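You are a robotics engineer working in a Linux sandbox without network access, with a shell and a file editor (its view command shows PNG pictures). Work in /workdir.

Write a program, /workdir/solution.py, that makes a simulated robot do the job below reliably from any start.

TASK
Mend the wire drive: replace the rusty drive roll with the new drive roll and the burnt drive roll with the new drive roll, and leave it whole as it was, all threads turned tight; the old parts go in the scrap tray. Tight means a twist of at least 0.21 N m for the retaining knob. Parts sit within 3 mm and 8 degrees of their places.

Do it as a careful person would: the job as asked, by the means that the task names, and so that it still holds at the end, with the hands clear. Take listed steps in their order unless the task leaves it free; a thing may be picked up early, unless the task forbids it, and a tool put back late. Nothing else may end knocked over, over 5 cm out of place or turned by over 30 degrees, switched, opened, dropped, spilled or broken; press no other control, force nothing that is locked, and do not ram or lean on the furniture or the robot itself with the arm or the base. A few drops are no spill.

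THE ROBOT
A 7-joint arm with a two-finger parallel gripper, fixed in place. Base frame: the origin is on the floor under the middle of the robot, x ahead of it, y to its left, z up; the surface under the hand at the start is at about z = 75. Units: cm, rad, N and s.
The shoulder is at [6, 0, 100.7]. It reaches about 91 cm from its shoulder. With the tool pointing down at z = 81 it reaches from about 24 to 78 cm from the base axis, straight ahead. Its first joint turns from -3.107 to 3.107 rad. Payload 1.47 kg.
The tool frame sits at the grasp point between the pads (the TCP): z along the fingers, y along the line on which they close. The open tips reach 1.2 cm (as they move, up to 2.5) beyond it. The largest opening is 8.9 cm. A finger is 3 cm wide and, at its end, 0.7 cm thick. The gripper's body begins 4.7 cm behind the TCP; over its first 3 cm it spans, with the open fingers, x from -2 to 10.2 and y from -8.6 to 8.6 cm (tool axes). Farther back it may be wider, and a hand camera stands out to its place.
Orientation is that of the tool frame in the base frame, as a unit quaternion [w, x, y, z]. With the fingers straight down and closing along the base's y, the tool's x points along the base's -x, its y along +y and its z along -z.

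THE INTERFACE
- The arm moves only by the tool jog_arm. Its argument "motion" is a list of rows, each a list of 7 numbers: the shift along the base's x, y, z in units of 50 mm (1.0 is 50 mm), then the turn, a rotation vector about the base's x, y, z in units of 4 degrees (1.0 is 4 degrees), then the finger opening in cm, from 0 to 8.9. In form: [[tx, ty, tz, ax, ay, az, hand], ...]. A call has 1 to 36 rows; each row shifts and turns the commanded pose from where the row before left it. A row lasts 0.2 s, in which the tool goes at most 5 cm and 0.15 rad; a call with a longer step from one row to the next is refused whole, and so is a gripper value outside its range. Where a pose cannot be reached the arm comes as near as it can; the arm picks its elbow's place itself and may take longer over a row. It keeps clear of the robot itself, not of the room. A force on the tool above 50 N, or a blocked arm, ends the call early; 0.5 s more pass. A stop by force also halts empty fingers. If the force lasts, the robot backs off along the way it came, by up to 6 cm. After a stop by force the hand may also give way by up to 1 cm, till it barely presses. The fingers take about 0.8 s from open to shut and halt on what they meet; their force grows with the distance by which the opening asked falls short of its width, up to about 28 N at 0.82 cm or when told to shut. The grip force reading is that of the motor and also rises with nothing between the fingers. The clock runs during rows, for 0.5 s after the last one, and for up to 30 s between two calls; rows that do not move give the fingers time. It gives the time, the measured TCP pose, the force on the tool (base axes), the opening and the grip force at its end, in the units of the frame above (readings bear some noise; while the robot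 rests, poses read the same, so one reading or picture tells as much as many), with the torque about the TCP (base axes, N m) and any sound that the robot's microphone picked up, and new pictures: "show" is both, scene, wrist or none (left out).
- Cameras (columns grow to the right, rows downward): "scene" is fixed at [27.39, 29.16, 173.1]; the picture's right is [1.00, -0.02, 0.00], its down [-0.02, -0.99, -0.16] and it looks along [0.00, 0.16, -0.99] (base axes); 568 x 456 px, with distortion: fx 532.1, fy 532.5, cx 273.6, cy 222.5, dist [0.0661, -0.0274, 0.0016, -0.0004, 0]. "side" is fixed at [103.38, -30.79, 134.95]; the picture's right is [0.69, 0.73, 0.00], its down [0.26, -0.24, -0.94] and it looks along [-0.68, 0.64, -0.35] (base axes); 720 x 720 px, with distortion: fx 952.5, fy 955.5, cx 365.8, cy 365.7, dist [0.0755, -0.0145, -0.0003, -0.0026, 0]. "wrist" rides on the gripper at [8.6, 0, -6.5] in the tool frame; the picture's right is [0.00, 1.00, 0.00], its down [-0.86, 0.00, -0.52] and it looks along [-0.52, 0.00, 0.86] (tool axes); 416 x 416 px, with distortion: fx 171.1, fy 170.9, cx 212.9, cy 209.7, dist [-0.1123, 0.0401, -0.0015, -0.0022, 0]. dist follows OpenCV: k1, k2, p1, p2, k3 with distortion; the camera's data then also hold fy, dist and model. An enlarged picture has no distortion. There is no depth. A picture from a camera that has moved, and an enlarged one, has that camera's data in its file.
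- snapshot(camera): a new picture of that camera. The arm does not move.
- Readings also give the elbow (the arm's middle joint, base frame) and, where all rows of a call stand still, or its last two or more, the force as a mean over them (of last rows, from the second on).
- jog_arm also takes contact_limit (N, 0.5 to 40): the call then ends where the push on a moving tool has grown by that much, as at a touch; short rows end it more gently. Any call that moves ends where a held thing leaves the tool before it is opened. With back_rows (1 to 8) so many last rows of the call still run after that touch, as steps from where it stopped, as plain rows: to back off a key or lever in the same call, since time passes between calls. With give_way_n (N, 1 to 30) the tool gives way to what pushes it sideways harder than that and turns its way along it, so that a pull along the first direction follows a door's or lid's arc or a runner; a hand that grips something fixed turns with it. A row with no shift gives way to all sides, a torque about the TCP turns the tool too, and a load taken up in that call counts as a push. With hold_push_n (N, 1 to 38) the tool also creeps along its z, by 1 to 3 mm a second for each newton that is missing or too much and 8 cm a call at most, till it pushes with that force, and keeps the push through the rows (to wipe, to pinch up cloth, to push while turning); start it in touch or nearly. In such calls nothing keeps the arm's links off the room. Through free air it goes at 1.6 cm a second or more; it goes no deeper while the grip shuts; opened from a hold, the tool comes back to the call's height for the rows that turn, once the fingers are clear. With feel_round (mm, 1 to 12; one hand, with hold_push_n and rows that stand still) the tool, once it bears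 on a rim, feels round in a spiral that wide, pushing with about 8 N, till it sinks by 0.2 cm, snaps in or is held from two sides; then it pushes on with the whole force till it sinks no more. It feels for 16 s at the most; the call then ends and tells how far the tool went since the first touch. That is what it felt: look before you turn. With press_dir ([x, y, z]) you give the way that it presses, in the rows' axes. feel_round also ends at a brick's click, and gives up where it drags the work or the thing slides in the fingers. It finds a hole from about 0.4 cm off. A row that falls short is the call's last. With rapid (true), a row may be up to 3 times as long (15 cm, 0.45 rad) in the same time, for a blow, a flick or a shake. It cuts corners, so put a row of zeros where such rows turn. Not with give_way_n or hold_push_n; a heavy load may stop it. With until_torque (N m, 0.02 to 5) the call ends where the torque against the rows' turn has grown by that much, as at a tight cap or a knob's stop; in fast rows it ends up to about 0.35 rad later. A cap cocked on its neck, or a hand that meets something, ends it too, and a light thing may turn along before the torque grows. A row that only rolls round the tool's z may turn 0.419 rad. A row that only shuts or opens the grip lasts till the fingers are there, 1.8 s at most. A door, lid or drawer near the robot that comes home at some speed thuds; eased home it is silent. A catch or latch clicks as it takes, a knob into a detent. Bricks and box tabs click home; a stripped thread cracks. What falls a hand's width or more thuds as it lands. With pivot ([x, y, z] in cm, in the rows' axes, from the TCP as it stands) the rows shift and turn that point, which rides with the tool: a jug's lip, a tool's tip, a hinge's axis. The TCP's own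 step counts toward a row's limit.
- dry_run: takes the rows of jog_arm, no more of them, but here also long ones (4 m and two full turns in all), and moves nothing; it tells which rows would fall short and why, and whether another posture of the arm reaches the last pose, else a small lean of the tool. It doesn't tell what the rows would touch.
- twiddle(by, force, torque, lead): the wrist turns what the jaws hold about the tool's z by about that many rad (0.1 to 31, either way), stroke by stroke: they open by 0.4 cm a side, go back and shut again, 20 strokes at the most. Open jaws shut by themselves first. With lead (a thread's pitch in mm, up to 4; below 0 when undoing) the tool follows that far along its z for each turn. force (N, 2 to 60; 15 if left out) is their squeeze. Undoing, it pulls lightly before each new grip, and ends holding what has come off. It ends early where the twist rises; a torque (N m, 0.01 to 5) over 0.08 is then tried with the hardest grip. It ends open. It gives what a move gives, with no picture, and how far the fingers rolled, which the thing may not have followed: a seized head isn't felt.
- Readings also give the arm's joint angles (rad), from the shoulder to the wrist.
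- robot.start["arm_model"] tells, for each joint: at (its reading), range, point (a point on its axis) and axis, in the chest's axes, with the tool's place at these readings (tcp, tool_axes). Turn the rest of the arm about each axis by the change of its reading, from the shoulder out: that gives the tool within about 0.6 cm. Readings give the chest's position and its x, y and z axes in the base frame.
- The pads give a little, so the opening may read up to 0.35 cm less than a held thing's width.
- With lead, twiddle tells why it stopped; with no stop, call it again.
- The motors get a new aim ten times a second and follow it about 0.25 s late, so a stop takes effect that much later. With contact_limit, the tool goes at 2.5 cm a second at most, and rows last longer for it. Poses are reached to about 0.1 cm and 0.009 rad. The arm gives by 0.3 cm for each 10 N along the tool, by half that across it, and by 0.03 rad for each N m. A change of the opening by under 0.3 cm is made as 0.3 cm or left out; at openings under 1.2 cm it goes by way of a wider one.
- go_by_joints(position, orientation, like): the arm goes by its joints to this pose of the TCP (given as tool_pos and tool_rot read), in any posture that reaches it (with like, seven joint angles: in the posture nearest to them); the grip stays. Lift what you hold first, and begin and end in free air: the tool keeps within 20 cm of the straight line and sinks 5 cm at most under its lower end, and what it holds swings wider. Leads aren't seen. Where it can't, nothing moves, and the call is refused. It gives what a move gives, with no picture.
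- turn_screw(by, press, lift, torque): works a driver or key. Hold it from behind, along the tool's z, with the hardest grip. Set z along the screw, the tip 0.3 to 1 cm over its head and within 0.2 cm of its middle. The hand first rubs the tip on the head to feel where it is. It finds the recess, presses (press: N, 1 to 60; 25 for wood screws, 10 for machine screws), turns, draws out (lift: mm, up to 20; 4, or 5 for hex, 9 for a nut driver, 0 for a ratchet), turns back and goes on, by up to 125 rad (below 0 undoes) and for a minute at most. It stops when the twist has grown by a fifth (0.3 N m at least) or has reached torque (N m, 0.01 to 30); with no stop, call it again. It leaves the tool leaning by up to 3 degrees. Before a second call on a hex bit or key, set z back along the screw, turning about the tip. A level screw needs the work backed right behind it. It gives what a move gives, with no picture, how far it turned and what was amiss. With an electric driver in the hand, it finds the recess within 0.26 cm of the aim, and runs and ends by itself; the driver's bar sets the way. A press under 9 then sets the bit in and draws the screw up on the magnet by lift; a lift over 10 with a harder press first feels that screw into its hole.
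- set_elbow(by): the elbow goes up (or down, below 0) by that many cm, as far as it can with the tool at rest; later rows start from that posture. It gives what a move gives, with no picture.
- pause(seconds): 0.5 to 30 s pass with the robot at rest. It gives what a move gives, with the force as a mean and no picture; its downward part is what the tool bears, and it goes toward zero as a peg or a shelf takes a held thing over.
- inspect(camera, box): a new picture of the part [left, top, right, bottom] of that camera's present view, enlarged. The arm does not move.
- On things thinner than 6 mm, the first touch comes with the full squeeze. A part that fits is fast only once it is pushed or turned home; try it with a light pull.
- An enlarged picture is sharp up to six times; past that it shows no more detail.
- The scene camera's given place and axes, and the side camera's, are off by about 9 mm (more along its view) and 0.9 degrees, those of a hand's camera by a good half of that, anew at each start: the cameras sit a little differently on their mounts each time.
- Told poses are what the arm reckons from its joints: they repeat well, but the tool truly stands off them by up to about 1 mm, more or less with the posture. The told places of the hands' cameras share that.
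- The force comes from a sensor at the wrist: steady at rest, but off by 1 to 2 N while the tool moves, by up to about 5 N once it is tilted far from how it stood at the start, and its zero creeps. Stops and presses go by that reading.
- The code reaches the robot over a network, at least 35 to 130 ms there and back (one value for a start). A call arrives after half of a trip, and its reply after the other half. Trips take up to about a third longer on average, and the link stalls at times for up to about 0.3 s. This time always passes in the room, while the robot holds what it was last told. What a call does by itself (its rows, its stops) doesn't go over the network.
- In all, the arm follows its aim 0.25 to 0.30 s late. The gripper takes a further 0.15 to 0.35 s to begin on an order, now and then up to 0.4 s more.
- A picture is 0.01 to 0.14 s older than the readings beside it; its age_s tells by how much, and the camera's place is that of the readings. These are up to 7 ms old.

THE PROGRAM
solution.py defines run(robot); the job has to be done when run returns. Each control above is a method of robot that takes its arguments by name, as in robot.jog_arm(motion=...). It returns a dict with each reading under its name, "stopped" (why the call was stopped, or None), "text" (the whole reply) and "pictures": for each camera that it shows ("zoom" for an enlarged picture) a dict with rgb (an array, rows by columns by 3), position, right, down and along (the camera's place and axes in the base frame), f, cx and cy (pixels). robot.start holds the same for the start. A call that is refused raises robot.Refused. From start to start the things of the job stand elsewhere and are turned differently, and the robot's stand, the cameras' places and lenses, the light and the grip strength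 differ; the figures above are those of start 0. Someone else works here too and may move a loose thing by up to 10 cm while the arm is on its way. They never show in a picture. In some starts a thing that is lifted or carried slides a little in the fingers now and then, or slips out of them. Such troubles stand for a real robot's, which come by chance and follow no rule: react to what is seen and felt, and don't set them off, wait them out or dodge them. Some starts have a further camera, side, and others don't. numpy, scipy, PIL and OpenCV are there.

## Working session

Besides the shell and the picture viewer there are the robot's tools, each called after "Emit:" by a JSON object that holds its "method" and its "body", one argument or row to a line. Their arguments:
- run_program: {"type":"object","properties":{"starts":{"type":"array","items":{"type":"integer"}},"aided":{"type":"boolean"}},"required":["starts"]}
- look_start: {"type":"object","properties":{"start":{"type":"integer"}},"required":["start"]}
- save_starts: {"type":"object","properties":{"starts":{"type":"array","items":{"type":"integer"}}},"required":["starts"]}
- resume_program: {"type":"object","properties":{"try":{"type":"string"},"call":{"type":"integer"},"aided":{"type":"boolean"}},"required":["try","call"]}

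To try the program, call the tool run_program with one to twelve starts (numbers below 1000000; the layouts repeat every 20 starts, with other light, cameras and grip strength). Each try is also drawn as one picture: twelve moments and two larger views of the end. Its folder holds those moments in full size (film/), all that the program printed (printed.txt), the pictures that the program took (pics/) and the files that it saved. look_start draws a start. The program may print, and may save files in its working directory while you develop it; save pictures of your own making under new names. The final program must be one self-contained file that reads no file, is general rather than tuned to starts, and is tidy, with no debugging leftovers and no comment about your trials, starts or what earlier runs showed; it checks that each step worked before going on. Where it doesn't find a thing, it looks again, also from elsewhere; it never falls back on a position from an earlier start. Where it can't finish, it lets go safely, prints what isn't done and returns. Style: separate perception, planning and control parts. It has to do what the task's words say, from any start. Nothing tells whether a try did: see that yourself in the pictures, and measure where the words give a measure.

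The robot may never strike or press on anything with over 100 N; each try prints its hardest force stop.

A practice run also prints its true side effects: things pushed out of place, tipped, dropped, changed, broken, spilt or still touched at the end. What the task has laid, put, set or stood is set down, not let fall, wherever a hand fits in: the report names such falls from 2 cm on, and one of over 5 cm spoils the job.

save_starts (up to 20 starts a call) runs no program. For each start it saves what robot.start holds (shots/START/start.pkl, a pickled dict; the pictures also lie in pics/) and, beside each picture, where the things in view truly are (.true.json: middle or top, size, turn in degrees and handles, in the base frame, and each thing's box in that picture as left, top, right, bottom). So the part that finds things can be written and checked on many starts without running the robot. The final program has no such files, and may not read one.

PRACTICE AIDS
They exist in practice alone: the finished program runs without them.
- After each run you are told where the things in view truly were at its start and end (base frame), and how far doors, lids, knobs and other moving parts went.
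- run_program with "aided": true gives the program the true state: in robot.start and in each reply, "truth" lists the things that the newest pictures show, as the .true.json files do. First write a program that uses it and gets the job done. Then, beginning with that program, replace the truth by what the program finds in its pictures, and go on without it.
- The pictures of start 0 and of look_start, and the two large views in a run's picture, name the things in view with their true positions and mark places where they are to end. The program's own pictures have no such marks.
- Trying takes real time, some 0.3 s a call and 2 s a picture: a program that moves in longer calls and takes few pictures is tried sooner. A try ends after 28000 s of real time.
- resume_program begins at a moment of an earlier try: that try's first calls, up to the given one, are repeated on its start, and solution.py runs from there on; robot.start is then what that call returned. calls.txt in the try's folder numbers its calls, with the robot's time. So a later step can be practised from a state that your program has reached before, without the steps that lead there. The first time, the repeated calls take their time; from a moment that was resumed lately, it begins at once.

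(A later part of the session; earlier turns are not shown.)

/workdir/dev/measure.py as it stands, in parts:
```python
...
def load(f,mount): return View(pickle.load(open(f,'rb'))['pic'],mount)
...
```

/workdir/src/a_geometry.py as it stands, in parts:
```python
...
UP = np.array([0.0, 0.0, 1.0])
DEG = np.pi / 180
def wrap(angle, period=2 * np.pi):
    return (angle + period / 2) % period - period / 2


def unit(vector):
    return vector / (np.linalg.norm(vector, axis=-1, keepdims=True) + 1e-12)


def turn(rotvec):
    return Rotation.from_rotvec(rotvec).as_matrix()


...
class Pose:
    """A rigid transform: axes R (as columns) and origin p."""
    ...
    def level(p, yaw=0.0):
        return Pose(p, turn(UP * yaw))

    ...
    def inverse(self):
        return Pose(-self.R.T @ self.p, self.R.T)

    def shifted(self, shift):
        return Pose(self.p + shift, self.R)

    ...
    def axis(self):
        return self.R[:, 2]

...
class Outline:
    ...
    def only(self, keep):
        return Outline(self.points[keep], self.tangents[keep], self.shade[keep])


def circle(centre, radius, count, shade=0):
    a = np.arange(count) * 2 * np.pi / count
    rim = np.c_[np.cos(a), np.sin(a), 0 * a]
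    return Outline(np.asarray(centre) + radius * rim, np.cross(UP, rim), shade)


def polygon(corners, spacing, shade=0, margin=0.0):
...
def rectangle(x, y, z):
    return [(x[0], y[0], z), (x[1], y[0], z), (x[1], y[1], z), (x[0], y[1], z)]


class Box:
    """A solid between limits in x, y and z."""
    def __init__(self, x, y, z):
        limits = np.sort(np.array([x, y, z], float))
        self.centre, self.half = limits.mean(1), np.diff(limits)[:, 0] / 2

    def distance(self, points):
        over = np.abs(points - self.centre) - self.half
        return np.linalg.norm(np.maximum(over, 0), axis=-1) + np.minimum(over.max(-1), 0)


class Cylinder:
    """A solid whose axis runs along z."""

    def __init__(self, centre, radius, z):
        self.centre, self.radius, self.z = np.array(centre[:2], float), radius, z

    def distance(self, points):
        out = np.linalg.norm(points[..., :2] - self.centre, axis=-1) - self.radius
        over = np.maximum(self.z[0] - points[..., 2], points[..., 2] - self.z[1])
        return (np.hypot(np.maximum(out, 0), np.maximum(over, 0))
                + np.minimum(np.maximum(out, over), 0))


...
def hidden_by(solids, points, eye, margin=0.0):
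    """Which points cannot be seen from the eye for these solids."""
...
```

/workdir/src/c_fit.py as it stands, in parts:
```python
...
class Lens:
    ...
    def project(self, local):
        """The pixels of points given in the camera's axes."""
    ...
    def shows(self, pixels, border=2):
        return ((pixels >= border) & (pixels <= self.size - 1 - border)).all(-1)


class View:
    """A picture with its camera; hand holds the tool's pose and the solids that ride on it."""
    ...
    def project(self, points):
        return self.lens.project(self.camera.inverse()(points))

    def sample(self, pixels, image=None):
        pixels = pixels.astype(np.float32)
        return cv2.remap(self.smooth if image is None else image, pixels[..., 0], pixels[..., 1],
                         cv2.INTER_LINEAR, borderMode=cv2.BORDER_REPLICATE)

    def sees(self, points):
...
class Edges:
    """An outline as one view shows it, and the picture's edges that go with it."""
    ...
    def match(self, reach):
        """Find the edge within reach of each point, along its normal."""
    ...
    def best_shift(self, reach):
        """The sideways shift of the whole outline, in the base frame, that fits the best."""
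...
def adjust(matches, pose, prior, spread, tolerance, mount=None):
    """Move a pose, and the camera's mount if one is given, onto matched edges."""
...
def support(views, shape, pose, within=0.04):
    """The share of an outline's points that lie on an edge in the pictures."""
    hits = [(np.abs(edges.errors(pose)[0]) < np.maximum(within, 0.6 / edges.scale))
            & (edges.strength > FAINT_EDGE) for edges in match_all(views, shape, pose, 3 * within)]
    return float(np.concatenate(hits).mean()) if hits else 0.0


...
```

View /workdir/pics/t.png

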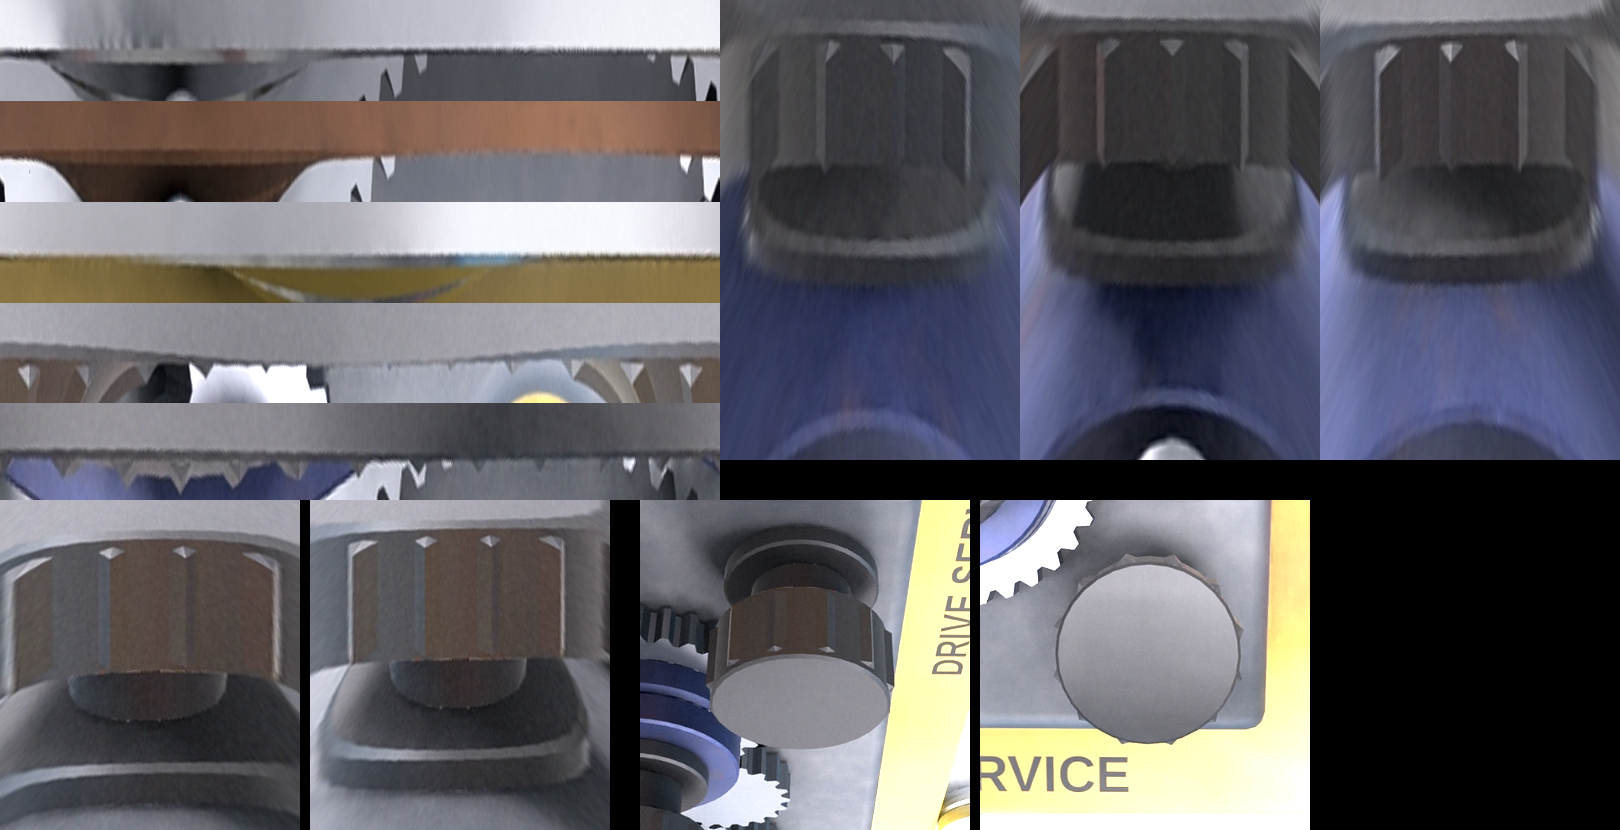

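```bash
cd /workdir; cat > src/b_models.py <<'EOF'

# ----------------------------------------------------------------------------------------------
# Models: the hand, the wire drive, its loose parts and the tray
# ----------------------------------------------------------------------------------------------

SURFACE_Z = 75.0
FULL_OPENING = 8.9
MOUNT_SPREAD = np.r_[[0.6] * 3, [0.6 * DEG] * 3]


def tip_reach(opening):
    """How far the fingertips stand beyond the TCP."""
    return np.interp(opening, [0, 3, 4, 5, 6, FULL_OPENING], [2.55, 2.5, 2.43, 2.3, 2.12, 1.25])


def gripper_solids(opening, back=-30.0):
    """The gripper in the tool frame, each piece drawn out backwards as it sweeps on its way in."""
    tip, half = tip_reach(opening), opening / 2
    solids = [Box((-2.1, 2.1), (-5.2, 5.2), (back, -4.7)),
              Box((-3.4, 3.4), (-5.2, 5.2), (back, -10.0)),
              Box((-5.4, 0.0), (-1.8, 1.8), (back, -8.0))]
    for s in (-1, 1):
        solids += [Box((-1.5, 1.5), (s * half, s * (half + 0.7)), (back, tip)),
                   Box((-1.0, 1.0), (s * half, s * (half + 1.5)), (back, tip - 1.1)),
                   Box((-1.3, 1.3), (s * half, s * (half + 3.2)), (back, tip - 4.2)),
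                   Box((-0.8, 0.8), (s * half, s * min(8.6, half + 5.2)), (back, tip - 5.6))]
    return solids


def hand_solids(opening):
    return gripper_solids(opening) + [Box((6.8, 10.3), (-1.8, 1.8), (-30, -4.7)),
                                      Box((2.0, 8.0), (-0.8, 0.8), (-30, -7.5))]


class Kind:
    """A turned part. Its frame has its origin in the bottom face and z along its axis."""

    def __init__(self, name, drums, rough_rims, fine_rims, tip_height, bore=None):
        self.name, self.drums, self.tip_height = name, drums, tip_height
        self.solids = [Cylinder((0, 0), radius, z) for radius, z in drums]
        self.radius = max(radius for radius, _ in drums)
        self.height = max(z[1] for _, z in drums)
        self.width = 2 * self.radius
        self.rough_rims, self.fine_rims = rough_rims, fine_rims
        self.bore = None
        if bore:
            a = (np.arange(6) + 0.5) * np.pi / 3
            corners = np.c_[np.cos(a), np.sin(a), 0 * a] * bore / np.cos(np.pi / 6)
            self.bore = polygon(corners + UP * self.height, 0.1, margin=0.1)

    def outline(self, rims, eye):
        outline = self.bore
        for radius, z, count in rims:
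            rim = circle((0, 0, z), radius, count)
            outline = rim if outline is None else outline + rim
        return outline.only(~hidden_by(self.solids, outline.points, eye))

    def rough(self, eye):
        return self.outline(self.rough_rims, eye)

    def fine(self, eye):
        return self.outline(self.fine_rims, eye)

    def face(self, eye):
        return self.outline(self.fine_rims[:1], eye)

    def middle(self, pose):
        return pose([0, 0, self.height / 2])

    def top(self, pose):
        return pose([0, 0, self.height])


ROLL = Kind("drive roll", drums=[(2.0, (0, 1.4))], tip_height=0.3, bore=0.98,
            rough_rims=[(1.97, 1.38, 60)],
            fine_rims=[(1.945, 1.4, 72), (2.0, 1.345, 36)])
KNOB = Kind("retaining knob", drums=[(1.5, (1.4, 2.8)), (0.9, (0.35, 1.4)), (1.3, (0, 0.35))],
            tip_height=0.7,
            rough_rims=[(1.46, 2.76, 60), (1.3, 0.0, 40)],
            fine_rims=[(1.42, 2.8, 60), (1.5, 2.72, 60), (1.5, 1.4, 40), (1.3, 0.0, 60)])

# The drive's frame lies midway between the two shafts at the height of the gears' top faces,
# with x along the wire and y towards the pressure rollers.
SHAFT_X = 4.2
DECK_Z = -0.8
FOOT_Z = -5.8
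STUD_TOP = 2.7
THREAD_START = 2.15
THREAD_PITCH_MM = 1.25
THREAD_TURN = 40.0
TIGHT_TWIST = 0.21
HEX_STEP = np.pi / 3
TRAY_SIZE = np.array([8.8, 16.0])
TRAY_WALL = 0.6
TRAY_FLOOR, TRAY_RIM = 0.4, 2.5


def gear(centre, teeth, root, tip):
    corners = (np.arange(teeth)[:, None] - 0.38 + [-0.395, -0.145, 0.145, 0.395]).ravel()
    a, r = corners * 2 * np.pi / teeth, np.tile([root, tip, tip, root], teeth)
    outline = polygon(np.c_[r * np.cos(a), r * np.sin(a), 0 * a] + centre, 1.0, shade=1)
    return outline.only(np.arange(len(outline)) % 2 == 0)


def drive_solids():
    solids = [Box((-10, 10), (-5.3, 7.7), (FOOT_Z, DECK_Z)),
              Box((2.3, 6.7), (7.7, 13.7), (FOOT_Z, -1.1)),
              Box((-8.5, 8.5), (3.0, 6.2), (DECK_Z, -0.2)),
              Cylinder((0, -1.2), 1.75, (DECK_Z, 0))]
    for x in (-8.6, 0, 8.6):
        solids += [Box((x - 0.8, x + 0.8), (1.75, 2.9), (DECK_Z, 1.2)),
                   Box((x - 1.3, x + 1.3), (1.7, 2.3), (0.4, 1.0))]
    for s in (-1, 1):
        solids += [Cylinder((s * SHAFT_X, 0), 2.7, (DECK_Z, 0)),
                   Cylinder((s * SHAFT_X, 3.63), 1.5, (0, 1.4)),
                   Cylinder((s * 8.0, 5.45), 0.97, (1.6, 3.9))]
    return solids


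def shaft_solids(x):
    """A shaft with its roll and knob on."""
    return [Cylinder((x, 0), ROLL.radius, (0, ROLL.height)),
            Cylinder((x, 0), KNOB.radius + 0.07, (ROLL.height, ROLL.height + KNOB.height))]


class DriveShape:
    """The edges of the drive that are there whatever is on its shafts."""

    def __init__(self):
        plain = polygon(rectangle((-9.94, 9.94), (-5.24, 7.65), -1.0), 1.0, -1, margin=0.8)
        self.teeth = gear((0, -1.2, 0), 21, 1.55, 1.75)
        for s in (-1, 1):
            plate = rectangle(sorted([s * 0.83, s * 8.46]), (3.04, 6.17), -0.2)
            plain += (polygon(plate, 0.4, 1, margin=0.3)
                      + circle((s * SHAFT_X, 3.63, 1.5), 0.5, 20, -1)
                      + circle((s * SHAFT_X, 3.63, 1.4), 1.46, 20, 1)
                      + circle((s * 8.0, 5.45, 3.9), 0.88, 12))
            self.teeth += gear((s * SHAFT_X, 0, 0), 33, 2.5, 2.7)
        self.plain = plain
        self.blockers = [solid for solid in drive_solids() if solid.top > 0.5]
        self.blockers += shaft_solids(-SHAFT_X) + shaft_solids(SHAFT_X)

    def visible(self, outline, eye):
        return outline.only(~hidden_by(self.blockers, outline.points + 0.1 * UP, eye, 0.1))

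    def rough(self, eye):
        return self.visible(self.plain, eye)

    def fine(self, eye):
        return self.visible(self.plain + self.teeth, eye)

    def gears(self, eye):
        return self.visible(self.teeth, eye)

    @staticmethod
    def picture(x, y):
        """Roughly how light the drive and what is round it look from above."""
        side = np.abs(x)
        light = np.where((side < 10) & (y > -5.3) & (y < 7.7), 0.25, 0.6)
        light[(side > 0.8) & (side < 8.5) & (y > 3) & (y < 6.2)] = 0.85
        for (cx, cy), radius, value in [((0, -1.2), 1.7, 0.6), ((SHAFT_X, 0), 2.6, 0.6),
                                        ((SHAFT_X, 0), 2.0, 0.25), ((SHAFT_X, 3.6), 1.5, 0.8),
                                        ((SHAFT_X, 3.6), 0.5, 0.3), ((8.0, 5.45), 0.9, 0.4)]:
            light[np.hypot(side - cx, y - cy) < radius] = value
        return light


DRIVE = DriveShape()

EOF
python3 - <<'EOF'
s=open('/workdir/src/a_geometry.py').read()
s=s.replace("""        self.centre, self.half = limits.mean(1), np.diff(limits)[:, 0] / 2
""","""        self.centre, self.half = limits.mean(1), np.diff(limits)[:, 0] / 2
        self.top = limits[2, 1]

    def cover(self, spacing):
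        \"\"\"Points over the top face.\"\"\"
        x, y = [np.linspace(c - h, c + h, int(2 * h / spacing) + 2)
                for c, h in zip(self.centre[:2], self.half)]
        return np.array([(a, b, self.top) for a in x for b in y])
""")
s=s.replace("""        self.centre, self.radius, self.z = np.array(centre[:2], float), radius, z
""","""        self.centre, self.radius, self.z = np.array(centre[:2], float), radius, z
        self.top = z[1]

    def cover(self, spacing):
        \"\"\"Points over the top face.\"\"\"
        return np.vstack([circle((*self.centre, self.top), r, int(7 * r / spacing) + 1).points
                          for r in np.arange(self.radius, 0, -spacing)])
""")
open('/workdir/src/a_geometry.py','w').write(s)
EOF
cat > src/d_find.py <<'EOF'

# ----------------------------------------------------------------------------------------------
# Perception: finding the things
# ----------------------------------------------------------------------------------------------

class Plan:
    """A view laid out on a level plane: square, rows along y, with the scale in px per cm."""

    def __init__(self, view, centre, half, scale):
        self.centre, self.scale = np.array(centre, float), scale
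        self.half = int(half * scale)
        span = np.arange(-self.half, self.half + 1) / scale
        self.points = self.centre + np.stack([*np.meshgrid(span, span), np.zeros((len(span),) * 2)],
                                             -1)
        pixels = view.project(self.points)
        density = view.lens.f[0] / max(5.0, view.camera.p[2] - centre[2]) / scale
        image = cv2.GaussianBlur(view.rgb, (0, 0), max(0.5, 0.4 * density))
        self.rgb = view.sample(pixels, image)
        ahead = view.camera.inverse()(self.points)[..., 2] > 3
        coarse = self.points[::4, ::4]
        seen = view.sees(coarse.reshape(-1, 3)).reshape(coarse.shape[:2])
        seen = np.repeat(np.repeat(seen, 4, 0), 4, 1)[:len(span), :len(span)]
        self.seen = seen & ahead & view.lens.shows(pixels)

    def point(self, column, row):
        return self.centre + np.array([column - self.half, row - self.half, 0]) / self.scale

    def best_match(self, values, picture, x_range, y_range, yaws):
        """Where a picture, given as a function of x and y, is most like the values."""
        x, y = np.meshgrid(np.arange(*x_range, 1 / self.scale), np.arange(*y_range, 1 / self.scale))
        template = cv2.GaussianBlur(picture(x, y).astype(np.float32), (0, 0), 0.7)
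        values = np.where(self.seen, values, values[self.seen].mean()).astype(np.float32)
        best, pose = -1.0, None
        for yaw in yaws:
            to_plan = cv2.getRotationMatrix2D((self.half, self.half), -yaw / DEG, 1.0)
            turned = cv2.warpAffine(values, to_plan, values.shape, borderValue=float(values.mean()),
                                    flags=cv2.INTER_LINEAR | cv2.WARP_INVERSE_MAP)
            scores = cv2.matchTemplate(turned, template, cv2.TM_CCOEFF_NORMED)
            _, score, _, corner = cv2.minMaxLoc(scores)
            if score > best:
                origin = np.array(corner) - np.array([x_range[0], y_range[0]]) * self.scale
                best, pose = score, Pose.level(self.point(*to_plan @ [*origin, 1]), yaw)
        return best, pose


def ground_of(view, z):
    """The middle and half the width of what a view shows of a level plane."""
    camera = view.camera
    height = camera.p[2] - z
    ahead = camera.axis[:2] / max(0.7, -camera.axis[2])
    half = min(55.0, 1.1 * height * view.lens.size.max() / 2 / view.lens.f[0])
    return np.r_[camera.p[:2] + height * ahead, z], max(half, 22.0)


def spot_drive(view):
    """The score and rough pose of what looks most like the drive."""
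    plan = Plan(view, *ground_of(view, SURFACE_Z - FOOT_Z), scale=2.5)
    return plan.best_match(plan.rgb.mean(-1), DRIVE.picture, (-11.6, 11.7), (-6.8, 9.3),
                           np.arange(0, 360, 4) * DEG)


LYING = np.r_[2.0, 2.0, 0.03, 0.1 * DEG, 0.1 * DEG, 10 * DEG]
UNKNOWN = np.r_[2.0, 2.0, 1.0, 2 * DEG, 2 * DEG, 10 * DEG]


def fit_drive(view, guess, spread=LYING, reach=0.0):
    """The drive's pose in one view, and the share of the gears' teeth that bear it out."""
    pose = guess
    if reach:
        edges = Edges(view, DRIVE.rough, guess)
        if len(edges.points) < 30:
            return guess, 0.0
        shift = edges.best_shift(reach)
        ray = unit(guess.p - view.camera.p)
        pose = guess.shifted(shift - ray * shift[2] / ray[2])
        pose = fit([view], DRIVE.rough, pose, spread, (0.6, 0.45, 0.3), guess)
    pose = fit([view], DRIVE.rough, pose, spread, (0.25, 0.15), guess)
    pose = fit([view], DRIVE.fine, pose, spread, (0.1, 0.06), guess)
    return pose, support([view], DRIVE.gears, pose)


def calibrate(sightings, mount, drive):
    """The hand camera's true place on its mount and the drive's pose, from views of the drive.

    Each sighting is a view and the drive's pose in its camera's axes.
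    """
    prior = Pose.level([*drive.p[:2], SURFACE_Z - FOOT_Z], drive.yaw)
    spread = np.r_[3.0, 3.0, 1.0, 0.5 * DEG, 0.5 * DEG, 10 * DEG]
    matches = [Edges(view, DRIVE.fine, view.camera @ seen).match(0.06) for view, seen in sightings]
    for tolerance in (1.0, 0.2, 0.05, 0.03):
        drive, mount = adjust(matches, drive, prior, spread, tolerance, mount)
    for view, _ in sightings:
        view.camera = view.told @ mount
    return mount, drive


def colour_on(views, pose, radius, z, blockers=()):
    """The median colour on a circle about a pose's z axis."""
    points, colours = circle((0, 0, z), radius, 48).points, []
    for view in views:
        seen = view.sees(pose(points))
        if blockers:
            seen &= ~hidden_by(blockers, points, pose.inverse()(view.camera.p), 0.1)
        colours += list(view.sample(view.project(pose(points))[None], view.rgb)[0][seen])
    return np.median(colours, axis=0) if colours else np.ones(3)


def roll_state(colour):
    """Rust is brown, burnt steel blue and a new roll grey."""
    red, green, blue = colour / colour.mean()
    if red - blue > 0.35 and red - green > 0.2:
        return "rusty"
    return "burnt" if blue - red > 0.4 and blue - green > 0.3 else "new"


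def spot_rounds(view, kind, centre, half, count=6):
    """Scores and places of what looks most like a part's top face, on the centre's level."""
    plan = Plan(view, centre, half, scale=8)
    image = np.sqrt(plan.rgb + 20) * 20
    gx, gy = (cv2.Sobel(image, cv2.CV_32F, *order) / 8 for order in ((1, 0), (0, 1)))
    rings = [kind.radius] + ([1.05] if kind.bore else [])
    evidence = [[] for _ in rings]
    roughness = 0

    def at(values, radius, a):
        shift = np.array([[1, 0, -radius * plan.scale * np.cos(a)],
                          [0, 1, -radius * plan.scale * np.sin(a)]])
        return cv2.warpAffine(values, shift, values.shape)

    for a in np.arange(24) * np.pi / 12:
        out = np.linalg.norm(gx * np.cos(a) + gy * np.sin(a), axis=-1)
        round_about = np.linalg.norm(gy * np.cos(a) - gx * np.sin(a), axis=-1)
        edge = np.sqrt(np.clip((out - round_about) / 15, 0, 1)).astype(np.float32) * plan.seen
        for found, radius in zip(evidence, rings):
            found.append(np.max([at(edge, radius * s, a) for s in (0.86, 0.93, 1, 1.07)], axis=0))
        busy = np.clip(np.hypot(out, round_about) / 25, 0, 1).astype(np.float32)
        roughness = roughness + at(busy, 0.74 * kind.radius if kind.bore else 0.7, a) / 24
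    score = np.prod([np.mean(found, axis=0) for found in evidence], axis=0) ** (1 / len(rings))
    score = cv2.GaussianBlur(score * (1 - roughness), (0, 0), 1.0)
    rows, columns = np.nonzero((score == ndimage.maximum_filter(score, 17)) & (score > 0.25))
    order = np.argsort(-score[rows, columns])[:count]
    return [(float(score[r, c]), plan.point(c, r)) for r, c in zip(rows[order], columns[order])]


RESTING = np.r_[1.0, 1.0, 1.0, 20 * DEG, 20 * DEG, 30 * DEG]


def fit_part(views, kind, guess, spread, reaches=(0.3, 0.2, 0.1), prior=None):
    """A part's pose near a guess, and the share of its face's edges that bear it out."""
    prior = prior or guess
    pose = fit(views, kind.rough, guess, spread, reaches, prior)
    pose = fit(views, kind.fine, pose, spread, (0.06, 0.04, 0.04), prior)
    return pose, support(views, kind.face, pose, 0.03)


def fit_roll_at(view, top):
    """A roll whose top face is near a point, however it leans and is turned."""
    results = []
    leans = [np.zeros(3)] + [20 * DEG * d for d in circle((0, 0, 0), 1, 6).points]
    for lean in leans:
        for yaw in np.arange(3) * HEX_STEP / 3:
            axes = turn(lean) @ turn(UP * yaw)
            guess = Pose(top - ROLL.height * axes[:, 2], axes)
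            results.append(fit_part([view], ROLL, guess, RESTING, (0.5, 0.35, 0.2, 0.1)))
            if results[-1][1] > 0.9:
                return results[-1]
    return max(results, key=lambda result: result[1])


def spot_tray(view, floor_z):
    """The score and pose of what looks most like the red tray; its long side is along y."""
    plan = Plan(view, *ground_of(view, floor_z + TRAY_RIM), scale=4)
    red, green, blue = np.moveaxis(plan.rgb, -1, 0)
    redness = np.clip(((red - np.maximum(green, blue)) / (red + 10) - 0.25) / 0.25, 0, 1)

    def picture(x, y):
        return 1.0 * ((np.abs(x) < TRAY_SIZE[0] / 2) & (np.abs(y) < TRAY_SIZE[1] / 2))

    ranges = [(-half - 1.5, half + 1.6) for half in TRAY_SIZE / 2]
    redness += np.random.default_rng(0).normal(0, 0.02, redness.shape)
    score, pose = plan.best_match(redness, picture, *ranges, np.arange(0, 180, 2) * DEG)
    return score, pose.shifted(-TRAY_RIM * UP)


def raised_points(views, floor_z, highest):
    """Points on the edges of whatever stands above the floor, by sweeping a plane through views."""
    first = views[0]

    def detail(view):
        fine = view.smooth - cv2.GaussianBlur(view.smooth, (0, 0), 4)
        return fine * (200 / view.smooth.mean())

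    def intrinsics(view):
        (fx, fy), (cx, cy) = view.lens.f, view.lens.centre
        return np.array([[fx, 0, cx], [0, fy, cy], [0, 0, 1]])

    images = [detail(view) for view in views]
    width, height = first.lens.size
    rays = first.camera.R @ np.linalg.inv(intrinsics(first))
    eye = first.camera.p
    levels = eye[2] - 1 / np.linspace(1 / (eye[2] - floor_z + 2.5), 1 / (eye[2] - highest), 70)
    energy = cv2.blur(np.abs(images[0]).sum(-1), (7, 7))
    costs = np.empty((len(levels), height, width), np.float32)
    for cost, z in zip(costs, levels):
        each = []
        for view, image in zip(views[1:], images[1:]):
            onto = np.outer(eye - view.camera.p, rays[2]) / (z - eye[2]) + rays
            warped = cv2.warpPerspective(image, intrinsics(view) @ view.camera.R.T @ onto,
                                         (width, height),
                                         flags=cv2.INTER_LINEAR | cv2.WARP_INVERSE_MAP)
            each.append(cv2.blur(np.abs(warped - images[0]).sum(-1), (7, 7)))
        cost[:] = (np.sum(each, axis=0) - 0.7 * np.max(each, axis=0)) / (len(each) - 0.7)
    best, least = costs.argmin(0), costs.min(0)
    on_floor = costs[levels < floor_z + 0.4].min(0)
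    edge = np.abs(images[0]).sum(-1)
    sure = (least < 0.6 * energy) & (least < 0.65 * on_floor) & (edge > np.maximum(energy, 8))
    rows, columns = np.nonzero(sure & (best < len(levels) - 1) & (levels[best] > floor_z + 0.7))
    directions = np.c_[columns, rows, np.ones(len(rows))] @ rays.T
    points = eye + directions * ((levels[best[rows, columns]] - eye[2]) / directions[:, 2])[:, None]
    points = points[first.sees(points)]
    crowd = cKDTree(points).query_ball_point(points, 0.5, return_length=True)
    points = points[crowd >= 12]
    return points[np.unique(np.round(points / 0.25), axis=0, return_index=True)[1]]

EOF
cat > dev/lib.py <<'EOF'
import sys,pickle,glob,json,time
for f in ['a_geometry','b_models','c_fit','d_find']: exec(compile(open(f'/workdir/src/{f}.py').read(),f'/workdir/src/{f}.py','exec'))
def truth(s):
    seen={}
    for f in sorted(glob.glob(f'/workdir/shots/{s}/pics/*.true.json')):
        for t in json.load(open(f))['things']: seen[(t['name'],tuple(t.get('centre',t.get('top'))))]=t
    return list(seen.values())
def draw(view,shape,pose,im=None,col=(0,255,0),k=1):
    if im is None: im=cv2.resize(np.clip(view.rgb,0,255).astype(np.uint8)[:,:,::-1],None,fx=k,fy=k,interpolation=cv2.INTER_CUBIC).copy()
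    for u in Edges(view,shape,pose).pixels: cv2.circle(im,tuple(int(a) for a in np.round(((u+.5)*k-.5)*8)),6,col,-1,cv2.LINE_AA,3)
    return im
def sheet(ims,cols,name='/workdir/pics/t.png',size=416):
    ims=[cv2.resize(i,(size,size),interpolation=cv2.INTER_AREA) for i in ims]; ims+=[np.zeros_like(ims[0])]*(-len(ims)%cols)
    cv2.imwrite(name,np.vstack([np.hstack(ims[i:i+cols]) for i in range(0,len(ims),cols)]))
EOF
cat > dev/t_coarse.py <<'EOF'
exec(open('/workdir/dev/lib.py').read())
for s in range(20):
    d=pickle.load(open(f'shots/{s}/start.pkl','rb')); T=truth(s)
    r=[t for t in T if t['name'].startswith('rusty')][0]; b=[t for t in T if t['name'].startswith('burnt')][0]; o=(np.array(r['centre'])+b['centre'])/2
    tray=[t for t in T if 'top' in t and 'tray' in t['name']][0]
    line=f'{s:2d} '
    t0=time.time()
    for cam in ['scene','wrist']:
        v=View(d['pictures'][cam]); sc,p=spot_drive(v)
        line+=f'{cam} {sc:.2f} e{np.linalg.norm((p.p-o)[:2]):5.1f} {wrap(p.yaw-r["yaw"]*DEG)/DEG:4.0f} | '
    v=View(d['pictures']['scene']); sc,p=spot_tray(v,75); line+=f'tray {sc:.2f} {np.linalg.norm((p.p-tray["top"])[:2]):4.1f} {wrap(p.yaw-tray["yaw"]*DEG,np.pi)/DEG:3.0f} |'
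    N=np.array([t['centre'] for t in T if t['name'].startswith('new')])
    for sc,p in spot_rounds(v,ROLL,[o[0],o[1],76.3],35): line+=f' {sc:.2f}'+('*' if np.linalg.norm((N-p)[:,:2],axis=1).min()<3.5 else ' ')
    print(line,'%.1fs'%(time.time()-t0))
EOF
python3 dev/t_coarse.py
```

```text
 0 scene 0.82 e  1.6    0 | wrist 0.55 e  0.5    4 | tray 0.90  1.9   2 | 0.83* 0.81* 0.48  0.47  0.47  0.46  2.5s
 1 scene 0.76 e  0.5    0 | wrist 0.47 e 43.3  -96 | tray 0.90  0.9   2 | 0.85* 0.85* 0.48  0.48  0.46  0.45  1.6s
 2 scene 0.77 e  1.3    0 | wrist 0.50 e 22.0    0 | tray 0.92  1.3  -2 | 0.83* 0.81* 0.48  0.48  0.48  0.46  1.6s
 3 scene 0.80 e  0.6    0 | wrist 0.52 e  0.3    0 | tray 0.89  0.8  -2 | 0.81* 0.81* 0.48  0.47  0.47  0.46  1.6s
 4 scene 0.73 e  1.7    0 | wrist 0.57 e  0.4    4 | tray 0.93  1.6   2 | 0.83* 0.82* 0.49  0.48  0.46  0.46  1.7s
 5 scene 0.82 e  0.6    0 | wrist 0.54 e  0.8    0 | tray 0.91  0.2  -2 | 0.85* 0.82* 0.52  0.50  0.49  0.47  1.5s
 6 scene 0.73 e  0.5    1 | wrist 0.69 e  0.1    1 | tray 0.91  0.3  -1 | 0.81* 0.66* 0.54  0.52  0.52  0.51  1.8s
 7 scene 0.77 e  2.3    0 | wrist 0.52 e 22.5   -4 | tray 0.89  2.6   2 | 0.77* 0.74* 0.50  0.47  0.47  0.45  2.0s
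 8 scene 0.56 e  1.3    0 | wrist 0.72 e  0.4    0 | tray 0.91  1.4   0 | 0.74* 0.51  0.51  0.50  0.47  0.46  1.7s
 9 scene 0.79 e  2.1    0 | wrist 0.50 e 18.4  176 | tray 0.91  1.9  -2 | 0.82* 0.81* 0.50  0.48  0.46  0.46  1.5s
10 scene 0.78 e  1.3    0 | wrist 0.45 e 30.9  -84 | tray 0.88  0.8  -2 | 0.84* 0.81* 0.49  0.48  0.48  0.47  1.7s
11 scene 0.77 e  1.0    0 | wrist 0.47 e  0.5    4 | tray 0.89  1.6   2 | 0.83* 0.81* 0.49  0.49  0.47  0.47  1.6s
12 scene 0.77 e  1.2    1 | wrist 0.74 e  0.2    1 | tray 0.47  4.8  43 | 0.81* 0.81* 0.57  0.54  0.47  0.46  1.7s
13 scene 0.77 e  1.2    0 | wrist 0.45 e 47.3  140 | tray 0.93  1.5  -2 | 0.81* 0.80* 0.48  0.47  0.46  0.45  1.7s
14 scene 0.74 e  1.8    0 | wrist 0.65 e  0.3    0 | tray 0.91  1.8   0 | 0.83* 0.59* 0.56  0.46  0.45  0.45  1.6s
15 scene 0.78 e  0.8    0 | wrist 0.45 e 45.0  -16 | tray 0.93  1.2  -2 | 0.82* 0.78* 0.49  0.49  0.48  0.47  1.9s
16 scene 0.76 e  0.3    0 | wrist 0.55 e  0.7    0 | tray 0.81  0.5  -2 | 0.84* 0.78* 0.50  0.47  0.47  0.46  1.7s
17 scene 0.76 e  3.1    0 | wrist 0.49 e 18.8  176 | tray 0.93  3.0   0 | 0.82* 0.68* 0.55  0.51  0.50  0.47  1.5s
18 scene 0.79 e  2.0    0 | wrist 0.47 e 18.0   -4 | tray 0.90  2.1  -2 | 0.83* 0.81* 0.50  0.49  0.48  0.48  1.8s
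19 scene 0.76 e  2.1    0 | wrist 0.48 e  1.3   12 | tray 0.92  1.9   0 | 0.84* 0.83* 0.48  0.48  0.48  0.47  1.6s
```

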